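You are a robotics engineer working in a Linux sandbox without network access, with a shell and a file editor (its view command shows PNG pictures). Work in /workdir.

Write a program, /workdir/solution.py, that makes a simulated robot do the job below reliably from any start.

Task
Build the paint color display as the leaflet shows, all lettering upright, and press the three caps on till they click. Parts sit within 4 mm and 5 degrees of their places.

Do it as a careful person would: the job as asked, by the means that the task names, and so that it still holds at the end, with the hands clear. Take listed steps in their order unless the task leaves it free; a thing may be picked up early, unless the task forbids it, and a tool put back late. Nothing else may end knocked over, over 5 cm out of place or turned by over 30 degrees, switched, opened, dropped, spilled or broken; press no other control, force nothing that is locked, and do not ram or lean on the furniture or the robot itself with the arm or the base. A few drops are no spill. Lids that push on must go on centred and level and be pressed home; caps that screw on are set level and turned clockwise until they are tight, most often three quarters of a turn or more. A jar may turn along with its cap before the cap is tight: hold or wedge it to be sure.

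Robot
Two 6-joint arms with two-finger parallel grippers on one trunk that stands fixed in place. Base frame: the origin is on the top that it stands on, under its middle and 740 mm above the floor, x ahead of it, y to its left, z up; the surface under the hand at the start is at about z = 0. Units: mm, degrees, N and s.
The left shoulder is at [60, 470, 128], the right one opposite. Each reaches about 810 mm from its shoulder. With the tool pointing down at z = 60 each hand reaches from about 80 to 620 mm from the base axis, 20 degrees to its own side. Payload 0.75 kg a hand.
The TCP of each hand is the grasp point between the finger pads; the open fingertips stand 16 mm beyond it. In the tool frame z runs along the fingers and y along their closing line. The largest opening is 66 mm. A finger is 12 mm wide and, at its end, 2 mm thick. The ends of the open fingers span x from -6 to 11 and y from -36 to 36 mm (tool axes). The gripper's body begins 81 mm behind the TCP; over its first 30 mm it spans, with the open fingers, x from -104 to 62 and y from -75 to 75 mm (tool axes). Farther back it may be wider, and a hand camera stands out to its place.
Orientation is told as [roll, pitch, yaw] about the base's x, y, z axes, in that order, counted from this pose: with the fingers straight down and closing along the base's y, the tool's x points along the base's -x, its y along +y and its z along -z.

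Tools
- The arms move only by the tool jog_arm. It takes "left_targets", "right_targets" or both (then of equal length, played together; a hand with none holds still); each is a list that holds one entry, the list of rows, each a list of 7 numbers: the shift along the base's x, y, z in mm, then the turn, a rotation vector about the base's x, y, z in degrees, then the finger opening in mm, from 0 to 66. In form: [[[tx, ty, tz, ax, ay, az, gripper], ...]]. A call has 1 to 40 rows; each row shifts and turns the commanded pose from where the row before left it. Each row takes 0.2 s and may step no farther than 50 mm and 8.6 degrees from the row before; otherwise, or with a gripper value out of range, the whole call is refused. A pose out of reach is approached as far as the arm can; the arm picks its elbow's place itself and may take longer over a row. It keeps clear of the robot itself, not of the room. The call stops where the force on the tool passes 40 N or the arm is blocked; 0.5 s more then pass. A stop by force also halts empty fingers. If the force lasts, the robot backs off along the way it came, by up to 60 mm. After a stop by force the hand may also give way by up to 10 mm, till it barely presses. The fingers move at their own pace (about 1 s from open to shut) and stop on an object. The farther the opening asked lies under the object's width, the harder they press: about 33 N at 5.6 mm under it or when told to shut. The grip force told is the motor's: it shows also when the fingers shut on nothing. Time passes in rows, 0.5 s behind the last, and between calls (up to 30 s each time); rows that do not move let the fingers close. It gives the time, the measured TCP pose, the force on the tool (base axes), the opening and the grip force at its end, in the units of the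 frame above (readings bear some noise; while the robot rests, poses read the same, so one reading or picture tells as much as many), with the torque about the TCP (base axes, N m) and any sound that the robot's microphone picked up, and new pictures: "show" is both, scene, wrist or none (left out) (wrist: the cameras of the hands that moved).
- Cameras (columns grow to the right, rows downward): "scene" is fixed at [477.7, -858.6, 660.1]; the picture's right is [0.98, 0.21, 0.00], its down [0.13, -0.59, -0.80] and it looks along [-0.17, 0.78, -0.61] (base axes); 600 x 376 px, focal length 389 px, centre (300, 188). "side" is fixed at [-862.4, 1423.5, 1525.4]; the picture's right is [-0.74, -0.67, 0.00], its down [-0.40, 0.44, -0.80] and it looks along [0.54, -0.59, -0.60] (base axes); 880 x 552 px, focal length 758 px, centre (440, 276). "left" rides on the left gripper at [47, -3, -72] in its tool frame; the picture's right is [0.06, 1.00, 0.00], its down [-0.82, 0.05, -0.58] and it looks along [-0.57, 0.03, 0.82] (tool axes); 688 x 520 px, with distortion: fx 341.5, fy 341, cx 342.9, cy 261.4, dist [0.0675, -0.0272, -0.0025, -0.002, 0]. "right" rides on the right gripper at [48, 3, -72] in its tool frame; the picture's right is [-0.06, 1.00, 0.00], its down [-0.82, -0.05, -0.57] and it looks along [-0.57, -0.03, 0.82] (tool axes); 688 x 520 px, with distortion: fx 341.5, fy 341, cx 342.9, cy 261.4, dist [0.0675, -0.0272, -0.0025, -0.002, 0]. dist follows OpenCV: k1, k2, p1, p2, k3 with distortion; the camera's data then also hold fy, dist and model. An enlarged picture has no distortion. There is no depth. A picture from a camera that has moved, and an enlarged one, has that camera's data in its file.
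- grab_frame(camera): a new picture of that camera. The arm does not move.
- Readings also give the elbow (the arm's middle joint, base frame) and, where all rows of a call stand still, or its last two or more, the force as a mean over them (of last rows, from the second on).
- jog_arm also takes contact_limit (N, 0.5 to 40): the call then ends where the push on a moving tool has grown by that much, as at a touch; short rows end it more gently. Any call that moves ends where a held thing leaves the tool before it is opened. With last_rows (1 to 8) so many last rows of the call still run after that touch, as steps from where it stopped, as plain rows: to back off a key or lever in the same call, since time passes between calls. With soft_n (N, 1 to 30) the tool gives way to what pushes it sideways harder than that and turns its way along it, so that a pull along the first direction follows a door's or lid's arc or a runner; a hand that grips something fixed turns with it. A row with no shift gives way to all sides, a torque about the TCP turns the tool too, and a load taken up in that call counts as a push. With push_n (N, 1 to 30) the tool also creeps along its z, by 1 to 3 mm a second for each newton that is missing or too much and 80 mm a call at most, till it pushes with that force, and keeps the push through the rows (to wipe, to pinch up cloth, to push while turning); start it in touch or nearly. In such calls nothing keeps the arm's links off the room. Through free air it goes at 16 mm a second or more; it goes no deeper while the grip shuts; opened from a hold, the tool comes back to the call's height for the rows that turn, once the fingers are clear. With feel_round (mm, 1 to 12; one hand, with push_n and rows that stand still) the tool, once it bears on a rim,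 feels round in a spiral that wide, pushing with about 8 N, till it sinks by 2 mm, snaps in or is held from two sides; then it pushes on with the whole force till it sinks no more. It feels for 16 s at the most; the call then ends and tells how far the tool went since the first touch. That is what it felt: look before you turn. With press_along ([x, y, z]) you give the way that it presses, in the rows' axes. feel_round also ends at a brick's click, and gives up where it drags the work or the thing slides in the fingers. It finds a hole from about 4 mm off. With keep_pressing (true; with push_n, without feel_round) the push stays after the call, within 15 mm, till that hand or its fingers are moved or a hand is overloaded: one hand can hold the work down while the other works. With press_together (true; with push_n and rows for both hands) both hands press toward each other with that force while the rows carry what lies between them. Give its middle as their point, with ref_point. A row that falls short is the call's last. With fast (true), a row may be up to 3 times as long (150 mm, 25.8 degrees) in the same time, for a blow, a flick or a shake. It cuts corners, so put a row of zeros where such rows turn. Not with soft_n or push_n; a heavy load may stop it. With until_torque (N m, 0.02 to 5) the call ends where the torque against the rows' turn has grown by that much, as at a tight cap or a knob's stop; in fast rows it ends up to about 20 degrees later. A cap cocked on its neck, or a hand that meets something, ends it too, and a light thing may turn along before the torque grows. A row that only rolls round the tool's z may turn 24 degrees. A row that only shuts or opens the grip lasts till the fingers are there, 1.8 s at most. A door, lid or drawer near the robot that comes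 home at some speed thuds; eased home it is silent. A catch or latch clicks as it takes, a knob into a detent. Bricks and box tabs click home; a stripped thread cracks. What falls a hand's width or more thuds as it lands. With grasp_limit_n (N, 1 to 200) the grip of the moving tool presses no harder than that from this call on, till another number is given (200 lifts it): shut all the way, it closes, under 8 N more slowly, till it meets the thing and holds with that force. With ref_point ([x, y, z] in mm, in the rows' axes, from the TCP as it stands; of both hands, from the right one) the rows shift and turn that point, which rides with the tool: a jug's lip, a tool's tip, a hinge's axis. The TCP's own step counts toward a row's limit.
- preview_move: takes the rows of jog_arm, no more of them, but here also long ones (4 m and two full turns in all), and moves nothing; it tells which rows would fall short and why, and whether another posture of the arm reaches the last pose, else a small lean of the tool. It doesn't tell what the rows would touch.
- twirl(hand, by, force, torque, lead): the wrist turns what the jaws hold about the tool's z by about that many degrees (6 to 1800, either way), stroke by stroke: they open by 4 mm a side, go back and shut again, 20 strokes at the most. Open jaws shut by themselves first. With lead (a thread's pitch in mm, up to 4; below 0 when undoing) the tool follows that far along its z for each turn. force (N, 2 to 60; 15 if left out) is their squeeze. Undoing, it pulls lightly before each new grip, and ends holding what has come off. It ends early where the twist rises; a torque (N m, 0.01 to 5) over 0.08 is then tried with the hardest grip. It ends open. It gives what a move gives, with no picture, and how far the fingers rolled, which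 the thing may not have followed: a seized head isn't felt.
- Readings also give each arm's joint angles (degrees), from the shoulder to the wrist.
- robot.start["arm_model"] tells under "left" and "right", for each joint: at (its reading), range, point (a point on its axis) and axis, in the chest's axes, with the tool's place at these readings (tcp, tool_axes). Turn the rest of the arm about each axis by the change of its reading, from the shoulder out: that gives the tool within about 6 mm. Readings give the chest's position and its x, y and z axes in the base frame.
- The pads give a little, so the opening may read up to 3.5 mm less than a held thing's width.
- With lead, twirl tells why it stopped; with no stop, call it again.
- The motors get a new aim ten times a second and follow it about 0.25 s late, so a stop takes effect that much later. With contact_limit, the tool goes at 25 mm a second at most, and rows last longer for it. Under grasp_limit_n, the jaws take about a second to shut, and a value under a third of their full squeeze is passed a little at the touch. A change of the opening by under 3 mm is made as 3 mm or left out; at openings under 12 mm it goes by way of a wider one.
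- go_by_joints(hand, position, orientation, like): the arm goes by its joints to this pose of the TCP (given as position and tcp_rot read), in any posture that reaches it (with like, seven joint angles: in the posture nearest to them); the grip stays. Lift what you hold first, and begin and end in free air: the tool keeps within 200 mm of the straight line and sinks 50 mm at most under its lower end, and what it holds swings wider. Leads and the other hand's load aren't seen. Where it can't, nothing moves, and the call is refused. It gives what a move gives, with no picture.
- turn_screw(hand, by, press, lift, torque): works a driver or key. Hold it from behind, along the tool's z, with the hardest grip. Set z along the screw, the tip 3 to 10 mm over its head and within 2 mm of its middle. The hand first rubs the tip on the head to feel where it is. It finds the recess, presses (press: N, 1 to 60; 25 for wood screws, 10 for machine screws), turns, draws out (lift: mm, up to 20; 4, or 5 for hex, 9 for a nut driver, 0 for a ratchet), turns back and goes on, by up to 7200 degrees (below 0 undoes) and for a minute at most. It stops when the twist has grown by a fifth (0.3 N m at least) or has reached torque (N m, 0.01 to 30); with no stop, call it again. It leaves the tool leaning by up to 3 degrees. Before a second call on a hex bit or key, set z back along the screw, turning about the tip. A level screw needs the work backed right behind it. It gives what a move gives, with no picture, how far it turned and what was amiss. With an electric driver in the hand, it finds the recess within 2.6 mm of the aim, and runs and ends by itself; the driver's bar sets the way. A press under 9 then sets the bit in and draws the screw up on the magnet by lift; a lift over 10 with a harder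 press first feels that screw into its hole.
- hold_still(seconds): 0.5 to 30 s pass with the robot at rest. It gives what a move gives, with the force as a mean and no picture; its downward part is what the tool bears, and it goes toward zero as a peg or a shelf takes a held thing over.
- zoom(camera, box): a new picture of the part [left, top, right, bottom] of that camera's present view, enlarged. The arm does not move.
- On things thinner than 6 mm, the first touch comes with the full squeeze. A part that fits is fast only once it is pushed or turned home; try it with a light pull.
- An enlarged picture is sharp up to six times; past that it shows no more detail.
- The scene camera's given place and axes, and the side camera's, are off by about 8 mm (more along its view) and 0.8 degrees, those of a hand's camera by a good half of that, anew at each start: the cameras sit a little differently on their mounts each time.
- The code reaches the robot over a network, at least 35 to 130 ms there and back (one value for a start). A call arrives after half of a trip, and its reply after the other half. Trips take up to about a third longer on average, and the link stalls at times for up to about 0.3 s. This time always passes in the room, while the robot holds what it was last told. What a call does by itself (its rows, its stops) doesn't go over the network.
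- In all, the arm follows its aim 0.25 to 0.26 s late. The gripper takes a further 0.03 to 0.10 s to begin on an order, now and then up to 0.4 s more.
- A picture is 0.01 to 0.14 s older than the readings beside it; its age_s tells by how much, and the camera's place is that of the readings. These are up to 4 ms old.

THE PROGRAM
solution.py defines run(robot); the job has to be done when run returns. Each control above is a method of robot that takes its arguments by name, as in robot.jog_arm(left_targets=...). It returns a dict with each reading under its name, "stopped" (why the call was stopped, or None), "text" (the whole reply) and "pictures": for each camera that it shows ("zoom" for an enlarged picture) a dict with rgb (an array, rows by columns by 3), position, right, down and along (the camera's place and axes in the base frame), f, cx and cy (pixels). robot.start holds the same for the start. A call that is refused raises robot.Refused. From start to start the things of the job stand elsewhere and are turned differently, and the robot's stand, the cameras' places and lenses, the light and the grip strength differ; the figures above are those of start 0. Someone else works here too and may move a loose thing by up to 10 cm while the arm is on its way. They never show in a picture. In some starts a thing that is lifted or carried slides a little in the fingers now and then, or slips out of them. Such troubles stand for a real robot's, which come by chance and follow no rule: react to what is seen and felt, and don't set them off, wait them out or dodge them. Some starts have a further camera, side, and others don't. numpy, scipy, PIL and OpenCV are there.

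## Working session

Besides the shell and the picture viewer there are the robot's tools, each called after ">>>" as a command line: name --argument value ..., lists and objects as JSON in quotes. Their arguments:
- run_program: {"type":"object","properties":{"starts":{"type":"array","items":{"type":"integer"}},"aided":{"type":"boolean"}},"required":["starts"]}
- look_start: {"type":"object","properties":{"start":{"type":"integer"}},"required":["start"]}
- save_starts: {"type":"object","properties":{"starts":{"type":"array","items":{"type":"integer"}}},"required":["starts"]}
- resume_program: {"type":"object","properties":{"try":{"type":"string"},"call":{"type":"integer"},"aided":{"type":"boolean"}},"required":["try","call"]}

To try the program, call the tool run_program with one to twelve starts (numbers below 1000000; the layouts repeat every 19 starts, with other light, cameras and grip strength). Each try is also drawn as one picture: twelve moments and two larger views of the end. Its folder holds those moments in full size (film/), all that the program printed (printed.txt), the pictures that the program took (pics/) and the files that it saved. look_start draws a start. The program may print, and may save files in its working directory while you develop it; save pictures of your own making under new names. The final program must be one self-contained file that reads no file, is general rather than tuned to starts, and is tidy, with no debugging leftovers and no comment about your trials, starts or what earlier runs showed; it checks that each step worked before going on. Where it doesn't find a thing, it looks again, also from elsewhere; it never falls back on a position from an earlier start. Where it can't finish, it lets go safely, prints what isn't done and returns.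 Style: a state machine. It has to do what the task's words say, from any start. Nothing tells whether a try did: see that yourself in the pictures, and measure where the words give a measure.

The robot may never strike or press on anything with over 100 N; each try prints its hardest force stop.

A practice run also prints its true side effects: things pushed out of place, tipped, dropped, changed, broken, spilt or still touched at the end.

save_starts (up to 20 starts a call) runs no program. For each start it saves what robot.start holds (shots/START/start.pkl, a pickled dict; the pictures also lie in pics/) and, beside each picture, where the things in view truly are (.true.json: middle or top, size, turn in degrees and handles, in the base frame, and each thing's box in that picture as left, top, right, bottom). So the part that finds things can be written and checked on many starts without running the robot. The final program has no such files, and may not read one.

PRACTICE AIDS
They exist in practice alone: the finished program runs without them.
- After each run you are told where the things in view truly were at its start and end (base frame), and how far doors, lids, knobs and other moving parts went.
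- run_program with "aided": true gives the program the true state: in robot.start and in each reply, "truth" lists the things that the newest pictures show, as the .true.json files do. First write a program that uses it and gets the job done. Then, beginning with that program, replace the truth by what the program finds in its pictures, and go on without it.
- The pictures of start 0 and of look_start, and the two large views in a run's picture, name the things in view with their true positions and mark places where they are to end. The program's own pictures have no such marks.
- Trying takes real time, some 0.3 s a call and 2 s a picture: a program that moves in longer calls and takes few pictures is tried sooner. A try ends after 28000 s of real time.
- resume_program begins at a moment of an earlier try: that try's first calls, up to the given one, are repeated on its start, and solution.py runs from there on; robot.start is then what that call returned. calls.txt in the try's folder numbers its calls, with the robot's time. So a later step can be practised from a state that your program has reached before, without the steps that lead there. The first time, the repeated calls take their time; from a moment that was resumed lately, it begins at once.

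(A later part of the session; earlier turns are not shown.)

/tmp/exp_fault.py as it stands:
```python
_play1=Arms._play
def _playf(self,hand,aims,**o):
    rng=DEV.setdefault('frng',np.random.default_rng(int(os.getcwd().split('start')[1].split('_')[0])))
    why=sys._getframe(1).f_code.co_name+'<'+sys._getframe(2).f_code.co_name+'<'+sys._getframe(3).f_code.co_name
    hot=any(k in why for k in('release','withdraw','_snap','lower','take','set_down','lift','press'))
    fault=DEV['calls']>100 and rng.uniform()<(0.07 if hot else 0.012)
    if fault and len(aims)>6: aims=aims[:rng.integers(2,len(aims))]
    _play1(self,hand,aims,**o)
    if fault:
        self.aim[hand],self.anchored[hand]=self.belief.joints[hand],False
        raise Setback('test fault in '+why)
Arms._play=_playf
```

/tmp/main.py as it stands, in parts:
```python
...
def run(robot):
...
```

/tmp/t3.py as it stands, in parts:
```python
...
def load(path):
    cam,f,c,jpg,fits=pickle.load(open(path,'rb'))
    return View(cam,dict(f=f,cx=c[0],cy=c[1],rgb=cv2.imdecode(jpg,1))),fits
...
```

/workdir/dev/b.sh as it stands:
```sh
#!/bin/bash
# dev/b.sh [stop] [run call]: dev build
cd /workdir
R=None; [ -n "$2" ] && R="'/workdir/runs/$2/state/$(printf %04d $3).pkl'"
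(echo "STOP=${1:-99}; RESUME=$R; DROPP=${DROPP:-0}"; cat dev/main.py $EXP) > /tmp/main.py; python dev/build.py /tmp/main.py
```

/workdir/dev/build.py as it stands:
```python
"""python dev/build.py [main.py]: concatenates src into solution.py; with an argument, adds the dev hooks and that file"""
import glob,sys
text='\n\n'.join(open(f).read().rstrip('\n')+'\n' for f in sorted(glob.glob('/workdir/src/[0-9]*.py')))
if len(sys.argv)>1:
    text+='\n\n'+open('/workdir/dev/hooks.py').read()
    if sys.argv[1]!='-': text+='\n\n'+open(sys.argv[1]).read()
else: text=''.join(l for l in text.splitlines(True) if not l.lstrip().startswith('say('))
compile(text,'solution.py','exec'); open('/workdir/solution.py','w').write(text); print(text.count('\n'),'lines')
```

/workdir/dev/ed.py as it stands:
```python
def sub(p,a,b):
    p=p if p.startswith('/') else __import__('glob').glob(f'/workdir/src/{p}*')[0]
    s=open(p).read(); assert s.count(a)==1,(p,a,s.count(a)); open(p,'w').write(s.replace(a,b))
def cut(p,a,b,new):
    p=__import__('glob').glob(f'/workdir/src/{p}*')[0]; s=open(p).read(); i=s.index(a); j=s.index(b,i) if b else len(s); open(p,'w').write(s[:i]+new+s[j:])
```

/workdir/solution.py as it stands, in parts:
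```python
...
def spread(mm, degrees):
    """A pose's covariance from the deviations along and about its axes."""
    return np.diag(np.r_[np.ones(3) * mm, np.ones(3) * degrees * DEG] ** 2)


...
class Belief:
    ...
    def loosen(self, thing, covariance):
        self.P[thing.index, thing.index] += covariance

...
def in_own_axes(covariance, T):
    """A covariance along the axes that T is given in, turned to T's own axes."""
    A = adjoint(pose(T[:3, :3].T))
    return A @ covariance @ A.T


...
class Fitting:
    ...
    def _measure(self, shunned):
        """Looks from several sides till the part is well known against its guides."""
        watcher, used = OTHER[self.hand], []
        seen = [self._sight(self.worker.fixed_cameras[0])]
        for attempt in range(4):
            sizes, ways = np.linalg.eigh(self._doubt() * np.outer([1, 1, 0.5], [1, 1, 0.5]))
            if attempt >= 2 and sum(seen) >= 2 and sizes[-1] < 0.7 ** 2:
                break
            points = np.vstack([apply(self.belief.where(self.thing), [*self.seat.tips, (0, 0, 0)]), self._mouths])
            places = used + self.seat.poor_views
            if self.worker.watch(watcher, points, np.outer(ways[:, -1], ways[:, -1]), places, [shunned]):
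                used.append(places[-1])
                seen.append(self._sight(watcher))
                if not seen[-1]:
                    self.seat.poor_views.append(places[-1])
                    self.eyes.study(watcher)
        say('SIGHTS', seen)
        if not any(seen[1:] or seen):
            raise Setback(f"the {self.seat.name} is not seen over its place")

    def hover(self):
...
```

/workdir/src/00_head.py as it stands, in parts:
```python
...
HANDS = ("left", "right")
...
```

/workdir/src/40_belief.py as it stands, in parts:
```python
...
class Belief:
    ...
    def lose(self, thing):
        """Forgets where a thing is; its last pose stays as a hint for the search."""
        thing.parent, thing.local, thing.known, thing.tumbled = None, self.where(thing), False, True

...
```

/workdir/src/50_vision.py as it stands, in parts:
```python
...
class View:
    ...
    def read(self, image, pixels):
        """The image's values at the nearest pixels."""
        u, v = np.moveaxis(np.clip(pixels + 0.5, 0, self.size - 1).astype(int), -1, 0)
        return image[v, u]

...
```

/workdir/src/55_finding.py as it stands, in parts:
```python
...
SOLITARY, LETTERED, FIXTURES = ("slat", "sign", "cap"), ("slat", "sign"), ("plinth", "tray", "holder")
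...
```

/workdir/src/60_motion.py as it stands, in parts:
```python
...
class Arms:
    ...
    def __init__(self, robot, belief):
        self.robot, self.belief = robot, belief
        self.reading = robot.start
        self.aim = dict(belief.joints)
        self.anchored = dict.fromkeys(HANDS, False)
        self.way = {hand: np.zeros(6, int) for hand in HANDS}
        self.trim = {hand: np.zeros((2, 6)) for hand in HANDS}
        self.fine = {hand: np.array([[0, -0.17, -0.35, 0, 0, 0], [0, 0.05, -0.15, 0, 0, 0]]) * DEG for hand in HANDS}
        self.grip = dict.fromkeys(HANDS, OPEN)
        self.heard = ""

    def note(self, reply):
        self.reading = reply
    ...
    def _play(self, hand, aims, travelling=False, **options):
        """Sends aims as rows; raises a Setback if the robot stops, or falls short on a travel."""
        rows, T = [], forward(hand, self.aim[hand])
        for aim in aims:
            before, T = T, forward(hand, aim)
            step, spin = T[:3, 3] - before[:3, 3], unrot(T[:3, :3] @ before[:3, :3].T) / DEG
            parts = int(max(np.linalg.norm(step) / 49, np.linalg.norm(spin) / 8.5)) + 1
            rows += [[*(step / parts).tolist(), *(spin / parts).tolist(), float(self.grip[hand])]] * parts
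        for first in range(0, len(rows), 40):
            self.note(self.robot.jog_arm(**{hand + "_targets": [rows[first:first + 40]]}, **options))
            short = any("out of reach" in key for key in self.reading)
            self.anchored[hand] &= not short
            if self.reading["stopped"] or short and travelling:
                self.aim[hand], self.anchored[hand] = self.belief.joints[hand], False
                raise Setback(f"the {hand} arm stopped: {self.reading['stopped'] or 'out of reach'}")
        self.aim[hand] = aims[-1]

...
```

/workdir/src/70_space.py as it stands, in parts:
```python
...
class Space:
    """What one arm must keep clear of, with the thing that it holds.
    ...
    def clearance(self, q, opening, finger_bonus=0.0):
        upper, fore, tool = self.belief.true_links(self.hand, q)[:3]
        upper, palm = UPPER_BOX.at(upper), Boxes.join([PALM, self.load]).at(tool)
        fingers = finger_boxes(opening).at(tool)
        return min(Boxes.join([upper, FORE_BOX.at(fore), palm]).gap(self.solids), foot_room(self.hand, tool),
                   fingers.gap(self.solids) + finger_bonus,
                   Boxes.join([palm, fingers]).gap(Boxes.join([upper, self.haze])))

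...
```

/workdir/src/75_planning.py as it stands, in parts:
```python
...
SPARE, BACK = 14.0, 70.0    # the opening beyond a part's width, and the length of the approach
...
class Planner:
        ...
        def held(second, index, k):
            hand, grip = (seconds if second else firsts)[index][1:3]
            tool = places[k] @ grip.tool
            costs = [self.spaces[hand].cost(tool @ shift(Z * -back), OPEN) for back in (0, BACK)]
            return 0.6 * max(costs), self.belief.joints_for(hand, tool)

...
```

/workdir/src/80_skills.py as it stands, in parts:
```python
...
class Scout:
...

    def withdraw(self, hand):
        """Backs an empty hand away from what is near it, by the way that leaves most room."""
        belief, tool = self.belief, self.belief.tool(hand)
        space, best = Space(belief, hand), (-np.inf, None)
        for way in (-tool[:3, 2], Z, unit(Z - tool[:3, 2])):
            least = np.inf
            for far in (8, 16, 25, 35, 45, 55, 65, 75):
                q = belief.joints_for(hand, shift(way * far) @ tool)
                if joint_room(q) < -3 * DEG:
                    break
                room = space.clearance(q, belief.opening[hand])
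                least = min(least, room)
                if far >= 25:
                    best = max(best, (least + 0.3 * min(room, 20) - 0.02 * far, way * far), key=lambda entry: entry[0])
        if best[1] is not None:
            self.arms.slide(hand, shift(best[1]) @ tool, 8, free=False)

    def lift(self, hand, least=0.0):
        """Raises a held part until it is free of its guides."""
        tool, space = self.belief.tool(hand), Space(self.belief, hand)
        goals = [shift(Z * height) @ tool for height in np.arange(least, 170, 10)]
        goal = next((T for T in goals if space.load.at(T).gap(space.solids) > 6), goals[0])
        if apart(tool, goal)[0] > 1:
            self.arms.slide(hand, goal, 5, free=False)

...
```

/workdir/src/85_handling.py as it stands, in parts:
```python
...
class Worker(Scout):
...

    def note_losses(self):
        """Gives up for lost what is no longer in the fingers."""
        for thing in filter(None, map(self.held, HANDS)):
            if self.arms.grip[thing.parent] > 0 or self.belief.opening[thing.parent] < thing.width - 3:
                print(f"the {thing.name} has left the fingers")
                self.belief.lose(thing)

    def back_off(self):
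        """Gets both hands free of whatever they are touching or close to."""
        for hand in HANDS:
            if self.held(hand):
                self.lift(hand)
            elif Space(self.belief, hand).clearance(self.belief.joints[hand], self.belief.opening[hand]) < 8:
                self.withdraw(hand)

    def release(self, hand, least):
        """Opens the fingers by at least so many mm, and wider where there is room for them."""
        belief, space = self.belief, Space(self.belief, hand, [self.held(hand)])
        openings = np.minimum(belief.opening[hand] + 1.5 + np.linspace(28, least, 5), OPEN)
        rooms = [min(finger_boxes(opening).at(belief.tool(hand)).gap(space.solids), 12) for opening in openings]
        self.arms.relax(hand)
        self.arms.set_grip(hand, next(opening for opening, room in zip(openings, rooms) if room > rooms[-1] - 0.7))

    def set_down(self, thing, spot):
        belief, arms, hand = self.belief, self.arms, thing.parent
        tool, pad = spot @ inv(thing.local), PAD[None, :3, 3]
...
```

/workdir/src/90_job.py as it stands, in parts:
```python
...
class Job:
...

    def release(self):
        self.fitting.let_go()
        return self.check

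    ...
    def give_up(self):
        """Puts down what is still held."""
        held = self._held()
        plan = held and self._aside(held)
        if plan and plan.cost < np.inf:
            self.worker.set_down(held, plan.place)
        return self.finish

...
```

View /tmp/m.png

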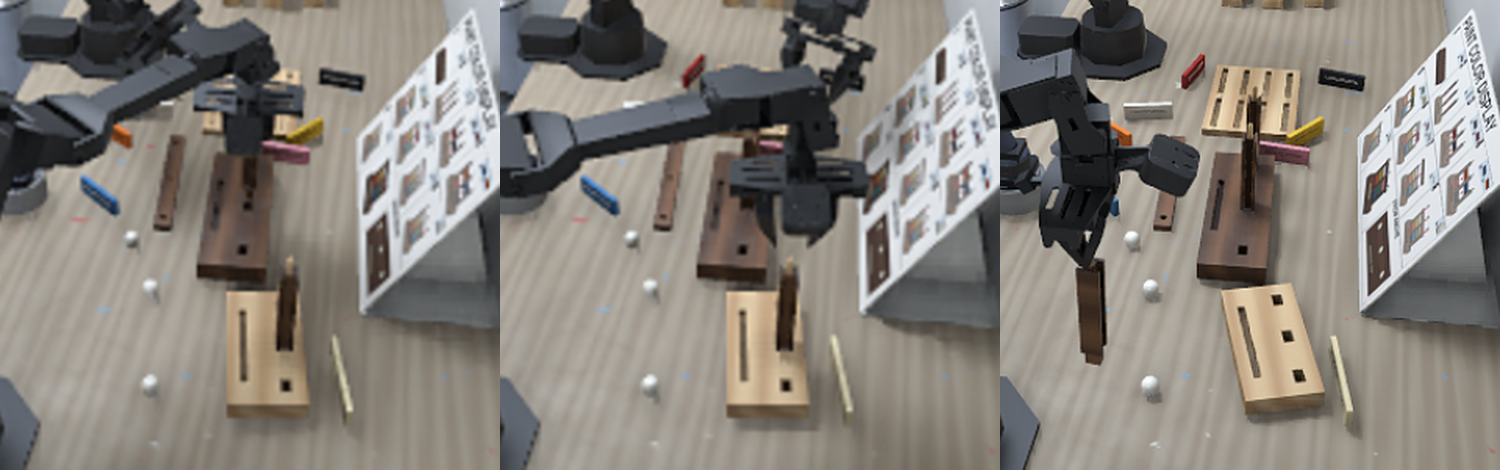

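```bash
cd /workdir; python - <<'E'
exec(open('dev/ed.py').read())
cut('85','    def note_losses(self):','    def release(self','''    def note_losses(self):
        """Gives up for lost what is no longer in its grip, and frees fingers that have shut on something else."""
        for hand in HANDS:
            thing, shut, opening = self.held(hand), self.arms.grip[hand] == 0, self.belief.opening[hand]
            lost = thing and not (shut and opening > thing.width - 3)
            if lost:
                print(f"the {thing.name} has left the fingers")
                self.belief.lose(thing)
            caught = shut and opening > 2.5 and not self.held(hand)
            if caught:
                self.release(hand, SPARE)
            if lost or caught:
                self.withdraw(hand, 55)

    def back_off(self):
        """Gets both hands free of whatever they are touching or close to."""
        struck, self.arms.struck = self.arms.struck, None
        for hand in HANDS:
            room = Space(self.belief, hand).clearance(self.belief.joints[hand], self.belief.opening[hand])
            if self.held(hand):
                self.lift(hand)
            elif room < 8 or hand == struck:
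                self.withdraw(hand)

''')
sub('80','''    def withdraw(self, hand):
        """Backs an empty hand away from what is near it, by the way that leaves most room."""
''','''    def withdraw(self, hand, wanted=25):
        """Backs an empty hand away from what is near it, by the way that leaves most room."""
''')
sub('80','''                    best = max(best, (least + 0.3 * min(room, 20) - 0.02 * far, way * far), key=lambda entry: entry[0])
''','''                    worth = least + 0.3 * min(room, 20) - 0.02 * far - 0.1 * max(wanted - far, 0)
                    best = max(best, (worth, way * far), key=lambda entry: entry[0])
''')
sub('60','''        self.heard = ""

''','''        self.heard, self.struck = "", None    # the sounds of late, and the hand that was last stopped by force

''')
sub('60','''                self.aim[hand], self.anchored[hand] = self.belief.joints[hand], False
                raise Setback''','''                self.aim[hand], self.anchored[hand] = self.belief.joints[hand], False
                self.struck = hand if "force" in str(self.reading["stopped"]) else None
                raise Setback''')
sub('90','''        """Puts down what is still held."""
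''','''        """Puts down what is still held."""
        self.worker.note_losses()
        self.worker.back_off()
''')
E
cat src/70_space.py | sed -n 1,102p; grep -h -B3 'held thing left' runs/0[2-5]*/printed.txt | grep -c STOPPED; python - <<'E'
import glob,pickle,re,numpy as np
out=[]
for f in sorted(glob.glob('/workdir/runs/0[2-5]*/printed.txt')):
    t=open(f).read()
    if 'DROP' in t: continue
    for c in re.findall(r'\[(\d+) \d+s\] STOPPED[^\n]*held thing left',t):
        try:
            with open(f.replace('printed.txt','moves.pkl'),'rb') as g:
                while 1:
                    m=pickle.load(g)
                    if m['call']==int(c): out.append((f.split('/')[-2][:3],m['why'].split('<')[-1],round(m['width'],1))); break
        except (EOFError,FileNotFoundError,KeyError): pass
print(out)
E
```

```text
# ---------------------------------------------------------------------------- free space

HAZE = Boxes.of((0, 720, -640, 640, 0, 185), (560, 720, -640, 640, 0, 280))


def wall(belief):
    """The wall stands right behind the leaflet."""
    leaflet = next(thing for thing in belief.things if thing.kind == "leaflet")
    x = apply(leaflet.local, [(-336, 174, 0), (84, 174, 0)])[:, 0].max() if leaflet.known else 635.0
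    return Boxes.of((x, 1000, -1200, 1200, 0, 900))


class Space:
    """What one arm must keep clear of, with the thing that it holds.

    Until the table has been surveyed, the gripper stays above all that may stand on it.
    """

    def __init__(self, belief, hand, without=(), other_arm=True, more=()):
        self.belief, self.hand = belief, hand
        held = [thing for thing in belief.things if thing.parent == hand]
        self.load = Boxes.join(thing.shape.boxes.at(thing.local) for thing in held if thing not in without)
        self.solids = Boxes.join([belief.thing_boxes([*held, *without]), MAST, ARM_FEET, TABLE, wall(belief), *more]
                                 + ([belief.arm_boxes(OTHER[hand]).grown(4)] if other_arm else []))
        self.haze = Boxes.of() if belief.surveyed else HAZE

    def clearance(self, q, opening, finger_bonus=0.0):
        upper, fore, tool = self.belief.true_links(self.hand, q)[:3]
        upper, palm = UPPER_BOX.at(upper), Boxes.join([PALM, self.load]).at(tool)
        fingers = finger_boxes(opening).at(tool)
        return min(Boxes.join([upper, FORE_BOX.at(fore), palm]).gap(self.solids), foot_room(self.hand, tool),
                   fingers.gap(self.solids) + finger_bonus,
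                   Boxes.join([palm, fingers]).gap(Boxes.join([upper, self.haze])))

    def cost(self, T, opening):
        """How awkward a pose of the tool is to work in; infinite if it is barred."""
        q = self.belief.joints_for(self.hand, T)
        if strain(q) == np.inf:
            return np.inf
        clearance = self.clearance(q, opening, finger_bonus=5.0)
        return np.inf if clearance < 4.5 else strain(q) + 1.5 * (max(13 - clearance, 0) / 8) ** 2

    def _free(self, a, b, opening, margins, grace):
        """Whether the straight way in the joints is clear; the margin grows away from its ends."""
        length = abs(b - a) @ [550, 550, 450, 220, 250, 120] + 1e-6
        way = 0.0
        while way < length:
            margin = min(margins[0], margins[1] + 0.1 * max(way - grace, 0),
                         margins[2] + 0.1 * max(length - way - grace, 0))
            spare = self.clearance(a + (b - a) * way / length, opening) - margin
            if spare < 0:
                return False
            way += max(spare + 0.7 * margin, 6.0)
        return True

    def _way_out(self, q, opening):
        """Joint readings that lead up and out of a tight place, found by small random steps."""
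        belief, rng, trail, room = self.belief, np.random.default_rng(0), [], self.clearance(q, opening)
        while room < 25 and len(trail) < 30:
            T, best = belief.tool(self.hand, q), (-np.inf, q, room)
            for step, spin in zip(rng.normal([0, 0, 3], 5, (30, 3)), rng.normal(0, 2 * DEG, (30, 3))):
                there = belief.joints_for(self.hand, shift(step) @ T @ turn(spin))
                if joint_room(there) > min(joint_room(q), 0):
                    gained = self.clearance(there, opening)
                    if gained > min(room - 0.3, 12):
                        best = max(best, (gained + 0.25 * step[2], there, gained), key=lambda entry: entry[0])
            _, q, room = best
            trail.append(q)
        return trail

    def route(self, goal, opening, thorough=True):
        """Corners of a clear way to the goal's joint readings: A* over ever more sampled poses."""
        belief, hand, rng = self.belief, self.hand, np.random.default_rng(0)
        start = belief.joints[hand]
        nodes = [start, goal]
        for q, back, up in itertools.product((start, goal), (0, 35, 70), (0, 30, 70, 150)):
            nodes.append(belief.joints_for(hand, shift(Z * up) @ belief.tool(hand, q) @ shift(Z * -back)))
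        nodes += [q - np.eye(6)[1] * lift * DEG for q in (start, goal) for lift in (8, 20)]
        stages = ((12, 16, 25, 1.5), (60, 15, 90, 1.5), (80, 12, 90, 2.5), (160, 9, 200, 4.0))
        for extra, widest, grace, leeway in stages[:4 if thorough else 2]:
            for share in rng.uniform(-0.1, 1.1, extra):
                nodes.append(start + share * (goal - start) + rng.normal([0, -20, 0, 0, 0, 0], 22) * DEG)
            for q in (start, goal) * (extra // 6):
                nodes.append(belief.joints_for(hand, shift(rng.normal([0, 0, 25], 35)) @ belief.tool(hand, q)))
            nodes = nodes[:2] + [q for q in nodes[2:] if joint_room(q) > 0 and self.clearance(q, opening) > 10]
            if leeway > 2:
                nodes += self._way_out(start, opening) + self._way_out(goal, opening)
            margins = [self.clearance(q, opening) - leeway for q in nodes]
            queue, closed = [(0.0, 0.0, [0])], set()
            while queue:
                _, cost, path = heapq.heappop(queue)
                last = path[-1]
                if last in closed or last and not self._free(nodes[path[-2]], nodes[last], opening,
                                                             (widest, margins[path[-2]], margins[last]), grace):
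                    continue
                if last == 1:
                    return [nodes[k] for k in path[1:]]
                closed.add(last)
                for k in set(range(len(nodes))) - closed:
                    way = cost + 0.15 + np.linalg.norm(nodes[k] - nodes[last])
                    heapq.heappush(queue, (way + np.linalg.norm(nodes[k] - goal), way, path + [k]))
        raise Setback(f"no clear way for the {hand} arm")
11
[('033', 'slide', 0.0), ('038', 'sweep', 0.0), ('041', 'sweep', 0.0), ('041', 'slide', 0.0), ('053', 'slide', 0.0), ('053', 'slide', 6.5), ('053', 'slide', 0.0), ('055', 'follow', 6.5)]
```

```bash
cd /workdir; cat > /tmp/exp_r.py <<'E'
def experiment(job):
    job.worker.arms.struck=None; job.state=job.recover; job.run()
E
EXP=/tmp/exp_r.py bash dev/b.sh 3 055_start589003 148
```

```text
2899 lines
```

>>> resume_program --try "055_start589003" --call 148 --aided true

```text
start 589003: the program ran to its end; ended at 351 s after 50 calls; force stops 0; side effects: none; picture: runs/056_start589003/film.png
truly, at the start (base frame, mm): display plinth middle [364.0, -18.0, 17.0], turned -89.0 degrees; title sign middle [525.0, -322.0, 16.0], turned 101.0 degrees; top rail middle [243.0, 65.0, 6.0], turned 93.0 degrees; grooved post middle [443.0, -218.0, 93.0], turned -84.0 degrees; grooved post middle [451.0, -283.0, 93.0], turned -84.0 degrees; grooved post middle [458.0, -349.0, 93.0], turned -84.0 degrees; red sample slat middle [234.0, 395.0, 16.0], turned -106.0 degrees; orange sample slat middle [123.0, 176.0, 16.0], turned -37.0 degrees; yellow sample slat middle [458.0, 211.0, 16.0], turned -130.0 degrees; white sample slat middle [172.0, 247.0, 16.0], turned 10.0 degrees; black sample slat middle [520.0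, 401.0, 16.0], turned 167.0 degrees; blue sample slat middle [139.0, -1.0, 16.0], turned 140.0 degrees; green sample slat middle [634.0, 269.0, 16.0], turned 7.0 degrees; pink sample slat middle [424.0, 149.0, 16.0], turned 173.0 degrees; china post cap middle [257.0, -190.0, 12.0], turned 131.0 degrees; china post cap middle [287.0, -359.0, 12.0], turned 10.0 degrees
truly, at the end (base frame, mm): display plinth middle [364.0, -18.0, 17.0], turned -89.0 degrees; title sign middle [525.0, -322.0, 16.0], turned 101.0 degrees; top rail middle [243.0, 65.0, 6.0], turned 93.0 degrees; grooved post middle [378.0, -17.0, 99.0], turned -89.0 degrees; grooved post middle [381.0, -118.0, 99.0], turned 92.0 degrees; grooved post middle [376.0, 83.0, 99.0], turned -89.0 degrees; red sample slat middle [234.0, 395.0, 16.0], turned -106.0 degrees; orange sample slat middle [123.0, 176.0, 16.0], turned -37.0 degrees; yellow sample slat middle [458.0, 211.0, 16.0], turned -130.0 degrees; white sample slat middle [172.0, 247.0, 16.0], turned 10.0 degrees; black sample slat middle [520.0, 401.0, 16.0], turned 167.0 degrees; blue sample slat middle [139.0, -1.0, 16.0], turned 140.0 degrees; green sample slat middle [634.0, 269.0, 16.0], turned 7.0 degrees; pink sample slat middle [424.0, 149.0, 16.0], turned 173.0 degrees; china post cap middle [257.0, -190.0, 12.0], turned 131.0 degrees; china post cap middle [287.0, -359.0, 12.0], turned 10.0 degrees
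```

```bash
cd /workdir; sed -i 's/(0.07 if hot else 0.012)/(0.035 if hot else 0.006)/' /tmp/exp_fault.py; DROPP=0.07 EXP=/tmp/exp_fault.py bash dev/b.sh; mkdir -p /tmp/src_v3 && cp src/* /tmp/src_v3/
```

```text
2909 lines
```

>>> run_program --starts '[608001,608005,608009,608012,608016]' --aided true

```text
start 608001: the program ran to its end; ended at 2112 s after 1083 calls; force stops 0; side effects: none; picture: runs/057_start608001/film.png
truly, at the start (base frame, mm): display plinth middle [379.0, -48.0, 17.0], turned -90.0 degrees; title sign middle [182.0, -195.0, 16.0], turned -35.0 degrees; top rail middle [240.0, -30.0, 6.0], turned -90.0 degrees; grooved post middle [371.0, -272.0, 93.0], turned -82.0 degrees; grooved post middle [380.0, -337.0, 93.0], turned -82.0 degrees; grooved post middle [388.0, -403.0, 93.0], turned -82.0 degrees; red sample slat middle [575.0, 229.0, 16.0], turned 69.0 degrees; orange sample slat middle [276.0, 114.0, 16.0], turned -177.0 degrees; yellow sample slat middle [541.0, 411.0, 16.0], turned 136.0 degrees; white sample slat middle [503.0, 272.0, 16.0], turned 115.0 degrees; black sample slat middle [268.0, 426.0, 16.0], turned 162.0 degrees; blue sample slat middle [172.0, 80.0, 16.0], turned -48.0 degrees; green sample slat middle [334.0, 324.0, 22.0], turned -90.0 degrees; pink sample slat middle [117.0, 253.0, 16.0], turned 83.0 degrees; china post cap middle [478.0, -92.0, 12.0], turned -43.0 degrees; china post cap middle [173.0, -37.0, 12.0], turned 165.0 degrees
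truly, at the end (base frame, mm): display plinth middle [379.0, -47.0, 17.0], turned -90.0 degrees; title sign middle [347.0, -48.0, 38.0], turned 90.0 degrees; top rail middle [393.0, -47.0, 170.0], turned -90.0 degrees; grooved post middle [393.0, -47.0, 99.0], turned -90.0 degrees; grooved post middle [392.0, -147.0, 99.0], turned -90.0 degrees; grooved post middle [394.0, 53.0, 99.0], turned -91.0 degrees; red sample slat middle [393.0, 3.0, 50.0], turned 90.0 degrees; orange sample slat middle [393.0, 3.0, 82.0], turned 89.0 degrees; yellow sample slat middle [393.0, 2.0, 114.0], turned 89.0 degrees; white sample slat middle [393.0, 2.0, 146.0], turned 89.0 degrees; black sample slat middle [392.0, -98.0, 50.0], turned -90.0 degrees; blue sample slat middle [393.0, -97.0, 82.0], turned 90.0 degrees; green sample slat middle [393.0, -97.0, 114.0], turned 90.0 degrees; pink sample slat middle [393.0, -97.0, 146.0], turned -90.0 degrees; china post cap middle [392.0, -147.0, 188.0], turned 147.0 degrees; china post cap middle [394.0, 53.0, 188.0], turned -114.0 degrees

start 608005: the program ran to its end; ended at 2034 s after 989 calls; force stops 0; side effects: none; picture: runs/057_start608005/film.png
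truly, at the start (base frame, mm): display plinth middle [398.0, -163.0, 17.0], turned -88.0 degrees; title sign middle [174.0, -246.0, 12.0], turned 102.0 degrees; top rail middle [175.0, -189.0, 6.0], turned 139.0 degrees; grooved post middle [485.0, -357.0, 93.0], turned -96.0 degrees; grooved post middle [478.0, -423.0, 93.0], turned -96.0 degrees; grooved post middle [471.0, -488.0, 93.0], turned -96.0 degrees; red sample slat middle [326.0, 336.0, 16.0], turned -106.0 degrees; orange sample slat middle [486.0, 145.0, 16.0], turned -131.0 degrees; yellow sample slat middle [205.0, -64.0, 16.0], turned -16.0 degrees; white sample slat middle [292.0, 224.0, 22.0], turned -90.0 degrees; black sample slat middle [456.0, 21.0, 16.0], turned 164.0 degrees; blue sample slat middle [141.0, 45.0, 16.0], turned 140.0 degrees; green sample slat middle [235.0, 52.0, 16.0], turned -103.0 degrees; pink sample slat middle [141.0, 130.0, 16.0], turned 134.0 degrees; china post cap middle [443.0, -564.0, 12.0], turned -169.0 degrees; china post cap middle [249.0, -325.0, 12.0], turned 94.0 degrees
truly, at the end (base frame, mm): display plinth middle [398.0, -163.0, 17.0], turned -88.0 degrees; title sign middle [367.0, -163.0, 38.0], turned -88.0 degrees; top rail middle [413.0, -162.0, 170.0], turned -88.0 degrees; grooved post middle [410.0, -62.0, 99.0], turned -88.0 degrees; grooved post middle [413.0, -162.0, 99.0], turned -88.0 degrees; grooved post middle [415.0, -262.0, 99.0], turned -88.0 degrees; red sample slat middle [411.0, -112.0, 50.0], turned -88.0 degrees; orange sample slat middle [411.0, -111.0, 82.0], turned -88.0 degrees; yellow sample slat middle [411.0, -112.0, 114.0], turned -88.0 degrees; white sample slat middle [411.0, -112.0, 146.0], turned -88.0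 degrees; black sample slat middle [414.0, -213.0, 50.0], turned 92.0 degrees; blue sample slat middle [414.0, -213.0, 82.0], turned 91.0 degrees; green sample slat middle [414.0, -211.0, 114.0], turned 92.0 degrees; pink sample slat middle [414.0, -212.0, 146.0], turned 91.0 degrees; china post cap middle [413.0, -162.0, 188.0], turned 180.0 degrees; china post cap middle [415.0, -262.0, 188.0], turned -35.0 degrees

start 608009: the program ran to its end; ended at 1889 s after 943 calls; force stops 0; side effects: none; picture: runs/057_start608009/film.png
truly, at the start (base frame, mm): display plinth middle [257.0, -11.0, 17.0], turned -92.0 degrees; title sign middle [68.0, -245.0, 16.0], turned 103.0 degrees; top rail middle [137.0, -115.0, 6.0], turned 91.0 degrees; grooved post middle [332.0, -216.0, 93.0], turned -70.0 degrees; grooved post middle [355.0, -278.0, 93.0], turned -70.0 degrees; grooved post middle [377.0, -340.0, 93.0], turned -70.0 degrees; red sample slat middle [560.0, 208.0, 16.0], turned -144.0 degrees; orange sample slat middle [263.0, 315.0, 22.0], turned -87.0 degrees; yellow sample slat middle [372.0, 9.0, 16.0], turned -68.0 degrees; white sample slat middle [106.0, 63.0, 16.0], turned -132.0 degrees; black sample slat middle [65.0, 173.0, 16.0], turned 86.0 degrees; blue sample slat middle [291.0, 416.0, 16.0], turned 153.0 degrees; green sample slat middle [386.0, 186.0, 16.0], turned -135.0 degrees; pink sample slat middle [396.0, 342.0, 16.0], turned -52.0 degrees; china post cap middle [471.0, -440.0, 12.0], turned 27.0 degrees; china post cap middle [93.0, -339.0, 12.0], turned 154.0 degrees
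truly, at the end (base frame, mm): display plinth middle [257.0, -10.0, 17.0], turned -92.0 degrees; title sign middle [225.0, -8.0, 38.0], turned 88.0 degrees; top rail middle [271.0, -11.0, 170.0], turned 88.0 degrees; grooved post middle [267.0, -110.0, 99.0], turned -92.0 degrees; grooved post middle [274.0, 89.0, 99.0], turned -92.0 degrees; grooved post middle [271.0, -11.0, 99.0], turned -92.0 degrees; red sample slat middle [273.0, 39.0, 50.0], turned -92.0 degrees; orange sample slat middle [272.0, 39.0, 82.0], turned 88.0 degrees; yellow sample slat middle [273.0, 39.0, 114.0], turned -92.0 degrees; white sample slat middle [273.0, 39.0, 146.0], turned -92.0 degrees; black sample slat middle [269.0, -60.0, 50.0], turned 88.0 degrees; blue sample slat middle [269.0, -60.0, 82.0], turned -92.0 degrees; green sample slat middle [269.0, -60.0, 114.0], turned -92.0 degrees; pink sample slat middle [269.0, -60.0, 146.0], turned 89.0 degrees; china post cap middle [274.0, 89.0, 188.0], turned 14.0 degrees; china post cap middle [267.0, -110.0, 188.0], turned -123.0 degrees

start 608012: the program ran to its end; ended at 2310 s after 1162 calls; force stops 0; side effects: none; picture: runs/057_start608012/film.png
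truly, at the start (base frame, mm): display plinth middle [413.0, -84.0, 17.0], turned 88.0 degrees; title sign middle [277.0, -97.0, 28.0], turned 162.0 degrees; top rail middle [268.0, -132.0, 6.0], turned 90.0 degrees; grooved post middle [320.0, -309.0, 93.0], turned -90.0 degrees; grooved post middle [320.0, -375.0, 93.0], turned -90.0 degrees; grooved post middle [320.0, -441.0, 93.0], turned -90.0 degrees; red sample slat middle [240.0, 190.0, 16.0], turned 72.0 degrees; orange sample slat middle [135.0, 304.0, 16.0], turned 175.0 degrees; yellow sample slat middle [452.0, 91.0, 5.0], turned 13.0 degrees; white sample slat middle [292.0, 274.0, 22.0], turned -90.0 degrees; black sample slat middle [139.0, 159.0, 16.0], turned 96.0 degrees; blue sample slat middle [489.0, 363.0, 16.0], turned -30.0 degrees; green sample slat middle [253.0, 55.0, 16.0], turned 137.0 degrees; pink sample slat middle [552.0, 231.0, 16.0], turned 76.0 degrees; china post cap middle [129.0, -13.0, 12.0], turned -100.0 degrees; china post cap middle [518.0, -428.0, 12.0], turned -20.0 degrees
truly, at the end (base frame, mm): display plinth middle [413.0, -84.0, 17.0], turned 88.0 degrees; title sign middle [445.0, -86.0, 38.0], turned -92.0 degrees; top rail middle [399.0, -83.0, 170.0], turned 88.0 degrees; grooved post middle [395.0, -183.0, 99.0], turned 88.0 degrees; grooved post middle [399.0, -83.0, 99.0], turned 88.0 degrees; grooved post middle [403.0, 16.0, 99.0], turned -92.0 degrees; red sample slat middle [397.0, -133.0, 50.0], turned 88.0 degrees; orange sample slat middle [397.0, -133.0, 82.0], turned 88.0 degrees; yellow sample slat middle [397.0, -134.0, 114.0], turned 88.0 degrees; white sample slat middle [397.0, -133.0, 146.0], turned 88.0 degrees; black sample slat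 middle [401.0, -33.0, 50.0], turned 88.0 degrees; blue sample slat middle [401.0, -34.0, 82.0], turned -92.0 degrees; green sample slat middle [401.0, -34.0, 114.0], turned 88.0 degrees; pink sample slat middle [401.0, -33.0, 146.0], turned 88.0 degrees; china post cap middle [403.0, 16.0, 188.0], turned 23.0 degrees; china post cap middle [395.0, -183.0, 188.0], turned -25.0 degrees

start 608016: the program ran to its end; ended at 2096 s after 1055 calls; force stops 0; side effects: none; picture: runs/057_start608016/film.png
truly, at the start (base frame, mm): display plinth middle [349.0, -6.0, 17.0], turned -76.0 degrees; title sign middle [189.0, -26.0, 4.0], turned -102.0 degrees; top rail middle [177.0, 71.0, 6.0], turned -122.0 degrees; grooved post middle [327.0, -207.0, 93.0], turned -84.0 degrees; grooved post middle [334.0, -273.0, 93.0], turned -84.0 degrees; grooved post middle [340.0, -339.0, 93.0], turned -84.0 degrees; red sample slat middle [284.0, 266.0, 22.0], turned -90.0 degrees; orange sample slat middle [326.0, 374.0, 22.0], turned -90.0 degrees; yellow sample slat middle [471.0, 310.0, 16.0], turned 37.0 degrees; white sample slat middle [294.0, 493.0, 16.0], turned -42.0 degrees; black sample slat middle [505.0, 404.0, 16.0], turned 149.0 degrees; blue sample slat middle [467.0, 86.0, 16.0], turned -101.0 degrees; green sample slat middle [173.0, 341.0, 16.0], turned 51.0 degrees; pink sample slat middle [72.0, 217.0, 16.0], turned 159.0 degrees; china post cap middle [181.0, -236.0, 12.0], turned -26.0 degrees; china post cap middle [329.0, -466.0, 12.0], turned -47.0 degrees
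truly, at the end (base frame, mm): display plinth middle [349.0, -5.0, 17.0], turned -76.0 degrees; title sign middle [318.0, -13.0, 38.0], turned 104.0 degrees; top rail middle [363.0, -2.0, 170.0], turned -76.0 degrees; grooved post middle [363.0, -2.0, 99.0], turned -76.0 degrees; grooved post middle [387.0, -99.0, 99.0], turned 104.0 degrees; grooved post middle [339.0, 95.0, 99.0], turned -77.0 degrees; red sample slat middle [351.0, 46.0, 50.0], turned 104.0 degrees; orange sample slat middle [351.0, 47.0, 82.0], turned -76.0 degrees; yellow sample slat middle [351.0, 47.0, 114.0], turned 104.0 degrees; white sample slat middle [351.0, 47.0, 146.0], turned 104.0 degrees; black sample slat middle [375.0, -50.0, 50.0], turned 104.0 degrees; blue sample slat middle [375.0, -50.0, 82.0], turned -76.0 degrees; green sample slat middle [375.0, -50.0, 114.0], turned -76.0 degrees; pink sample slat middle [374.0, -50.0, 146.0], turned -76.0 degrees; china post cap middle [387.0, -99.0, 188.0], turned 116.0 degrees; china post cap middle [363.0, -2.0, 188.0], turned -118.0 degrees
```

```bash
cd /workdir; for r in runs/057_*; do echo "== $r: faults $(grep -c '^test fault' $r/printed.txt) drops $(grep -c '^test drop' $r/printed.txt)"; grep -v '^ *$' $r/printed.txt | grep -E 'Trace|Error|^[a-z]' | grep -v -E '^test|left the fingers' | cut -c1-100 | sort | uniq -c; done; python dev/build.py; awk 'length>120' solution.py; python -m pyflakes solution.py 2>/dev/null; grep -n "say\|DEV\|truth\|open(" solution.py; python - <<'E'
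import ast,re,collections
s=open('/workdir/solution.py').read(); t=ast.parse(s)
names=[n.name for n in ast.walk(t) if isinstance(n,(ast.FunctionDef,ast.ClassDef))]+[x.id for n in t.body if isinstance(n,ast.Assign) for tg in n.targets for x in ast.walk(tg) if isinstance(x,ast.Name)]
print('unused:',[n for n in names if len(re.findall(r'\b'+re.escape(n)+r'\b',s))<2])
for f in ast.walk(t):
    if isinstance(f,ast.FunctionDef):
        st={x.id for x in ast.walk(f) if isinstance(x,ast.Name) and isinstance(x.ctx,ast.Store)}; ld={x.id for x in ast.walk(f) if isinstance(x,ast.Name) and isinstance(x.ctx,ast.Load)}
        u=st-ld-{'_'}
        if u: print(f.name,u)
E
```

```text
== runs/057_start608001: faults 15 drops 1
      1 the blue did not enter
      1 the display is built
      1 the left arm cannot reach that far
      1 the left hand met something on its way to the red
== runs/057_start608005: faults 10 drops 0
      1 the display is built
      1 the fingers missed the sign
== runs/057_start608009: faults 8 drops 0
      1 the display is built
      1 the orange has slid in the fingers
      1 the right arm stopped: stopped in row 12 (right hand): the held thing left the tool; the commanded p
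== runs/057_start608012: faults 12 drops 1
      1 the display is built
      1 the post does not come into line
      1 the post has slid in the fingers
      3 the post is not seen over its place
== runs/057_start608016: faults 9 drops 1
      1 the display is built
      1 the right arm stopped: out of reach
      1 the sign does not go down
2737 lines
            doubted = thing in unseen and (thing.tumbled or thing.kind in SOLITARY + FIXTURES and self.trust[thing] < 0.55)
1067:        """Refines the pose of a known thing; says whether it was seen, or None if out of sight.
1114:        """Finds a held part that has turned far between the pads; says whether it has."""
1122:        """Turns a post a quarter round if it is plainly seen so; says whether it is."""
2042:        """Brings a hand's camera to bear on some points and notes its place; says whether it could."""
2067:        """Measures a loose or held part with a hand's camera; says whether it was made out."""
2232:        """Tracks plinth, posts and rail; says whether any of them was seen."""
2317:        """Measures the held part and the display in enlarged views; says whether both were seen."""
2424:        """Finds the part in its guides at any height, level or else askew; says whether it is there."""
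2433:        """Looks for the part in its guides from several sides; says whether it is there.
unused: []
```

```bash
cd /workdir; python - <<'E'
exec(open('dev/ed.py').read())
sub('57','''            doubted = thing in unseen and (thing.tumbled or thing.kind in SOLITARY + FIXTURES and self.trust[thing] < 0.55)
            wanted = doubted or not thing.known or thing in self.unread
''','''            shaky = thing.tumbled or thing.kind in SOLITARY + FIXTURES and self.trust[thing] < 0.55
            wanted = shaky and thing in unseen or not thing.known or thing in self.unread
''')
E
grep -v '^ *$' runs/057_start608012/printed.txt | awk '/STATE hover 3/{exit} {print}' | grep -v -E 'among|TRUTH' | grep -E 'STATE|^[a-z]|SIGHTS|DROP|REFOUND|in hand|aligned' | cut -c1-120 | head -60
```

```text
[0 0s] STATE survey 0 post cpu 0
[83 112s] STATE look_ahead 0 post cpu 18
[83 112s] STATE pick 0 post post 0.0 Rx0p0 seat  cpu 23
[94 142s] STATE hover 0 post post 0.0 Rx-1p0 seat  cpu 23
[105 173s] SIGHTS [False, True, True]
[105 173s] in hand [-0.79 -0.17  0.14] [-0.2  -0.32 -0.2 ]
[123 194s] aligned 0.81 h 10.0 sd [0.69 0.72 0.4 ]
[127 199s] STATE release 0 post cpu 29
[130 204s] STATE check 0 post cpu 29
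[131 204s] STATE pick 1 post post 0.1 Rx0p15 seat  cpu 29
[142 228s] STATE hover 1 post post 0.0 Rx-1p15 seat  cpu 30
[145 240s] DROP post [ 308. -353.  136.]
test drop
[148 244s] STATE recover 1 post cpu 31
[151 244s] STATE hover 1 post post 0.0 Rx-1p15 seat  cpu 32
test fault in _nudge<relax<go
[157 263s] STATE recover 1 post cpu 33
[160 263s] STATE hover 1 post post 0.0 Rx-2p18 seat  cpu 33
[187 310s] SIGHTS [True, False, False, False, False]
the post is not seen over its place
[187 310s] STATE recover 1 post cpu 41
[190 310s] STATE hover 1 post post 0.0 Rx-2p19 seat  cpu 42
[216 363s] SIGHTS [True, False, False, False, False]
the post is not seen over its place
[216 363s] STATE recover 1 post cpu 50
[219 363s] STATE hover 1 post post 0.0 Rx-3p21 seat  cpu 51
[246 410s] SIGHTS [True, False, False, False, False]
the post is not seen over its place
[246 410s] STATE recover 1 post cpu 57
[249 410s] STATE hover 1 post post 0.1 Rx-3p23 seat  cpu 58
[273 460s] SIGHTS [True, False, False, False, True]
[273 460s] in hand [1.32 0.54 1.52] [ 0.46 -3.49 -0.37]
[292 485s] aligned 2.52 h 19.6 sd [1.04 0.9  0.84]
the post does not come into line
[292 485s] STATE recover 1 post cpu 63
[295 485s] STATE hover 1 post post 0.8 Rx-3p27 seat  cpu 64
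[318 538s] SIGHTS [True, False, True, True, True]
[318 538s] in hand [ -7.06   0.51 -17.89] [ 0.88 -4.61 -0.72]
the post has slid in the fingers
[318 538s] STATE recover 1 post cpu 70
[322 540s] STATE hover 1 post post 0.0 Rx-4p31 seat  cpu 71
[336 579s] SIGHTS [True, True, True]
[336 579s] in hand [-0.22 -0.04  0.2 ] [ 0.08 -0.15  0.24]
[359 608s] aligned 0.71 h 9.6 sd [0.81 0.79 0.69]
[363 612s] STATE release 1 post cpu 78
[366 618s] STATE check 1 post cpu 79
[370 623s] STATE pick 2 post post 0.3 Rx0p30 seat  cpu 80
[380 646s] STATE hover 2 post post 0.0 Rx1p30 seat  cpu 80
[394 690s] SIGHTS [True, True, True]
[394 690s] in hand [-0.22  0.92  0.27] [ 1.11 -0.13  0.32]
[411 710s] aligned 0.43 h 8.9 sd [0.89 0.67 0.51]
[415 713s] STATE release 2 post cpu 90
test fault in follow<slide<withdraw
[418 718s] STATE recover 2 post cpu 90
[422 718s] STATE check 2 post cpu 90
[423 718s] STATE pick 3 red red 2.6 Rx10p36 seat  cpu 91
```

```bash
cd /workdir; python - <<'E'
exec(open('dev/ed.py').read())
sub('87','''        if not any(seen[1:] or seen):
''','''        if not any(seen[1:] or seen):
            self.belief.loosen(self.thing, in_own_axes(spread([6, 0.2, 10], [0.3, 5, 0.3]), self.thing.local))
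''')
E
python dev/build.py; awk 'length>120' solution.py; cp solution.py /tmp/solution_v3.py; cp src/* /tmp/src_v3/; grep -n '#' solution.py | grep -v -- '# -----' | cut -c1-150; python -c "
print([19*k+l for k,l in zip(range(33000,33010),(12,14,3,9,1,5,16,7,2,13))])"
```

```text
2738 lines
168:# Joints: yaw, shoulder, elbow, forearm roll, wrist pitch, tool roll.
376:# Origins lie in the middle of each thing, with x along its length and z up.
468:        self.known, self.tumbled = False, False    # a tumbled part may lie any way, and on anything
469:        self.width = 0.0    # the fingers' opening while they hold it
801:# Log ratios red/green and blue/green and log brightness, against the table's: means, deviations.
812:# The ways in which each kind can rest on the table, and how closely it then keeps to them.
1002:        self.album = {camera: [] for camera in belief.camera}    # the calibrating pictures, with the joints' readings
1004:        self.unread = set()    # parts whose lettering has not been made out yet
1005:        self.trust = collections.defaultdict(float)    # a thing's best fit, less its later absences
1092:                fit = loose    # in the hand's shade, edges tell more than colour
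1319:        self.heard, self.struck = "", None    # the sounds of late, and the hand that was last stopped by force
1605:SPARE, BACK = 14.0, 70.0    # the opening beyond a part's width, and the length of the approach
1607:Grip = collections.namedtuple("Grip", "tool width cost")    # the tool's pose in the part's frame
1611:# Where room is short, the hand comes askew, off centre or less wide open; the grip puts that right.
1657:        self.play = 4.0 if kind == "sign" else 8.0    # how far the fingers have to open to let go
1658:        self.aside = -12.0 if kind == "sign" else 0.0    # how far off the row the part is measured
1659:        self.poor_views = []    # places from which a part over this seat was not made out
2150:        local = twist(miss * [1, 0, 1, 0, 1, 0]) @ inv(grip.tool)    # the fingers centre and square it
2472:    PATIENCE = 20    # how many tries and setbacks one part may cost
2473:    RESTARTS = 3    # how often the survey may be begun anew before the first part is taken
2491:            except Exception as trouble:    # a Setback, a refused call or a failed computation
2539:    # -- the states
2647:            self.belief.lose(thing)    # it may have rolled or tipped
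2710:                fitting.leave()    # it may have fallen into its guides
2715:                self.strays.insert(0, fitting.thing)    # to be looked at and gripped anew
[627012, 627033, 627041, 627066, 627077, 627100, 627130, 627140, 627154, 627184]
```

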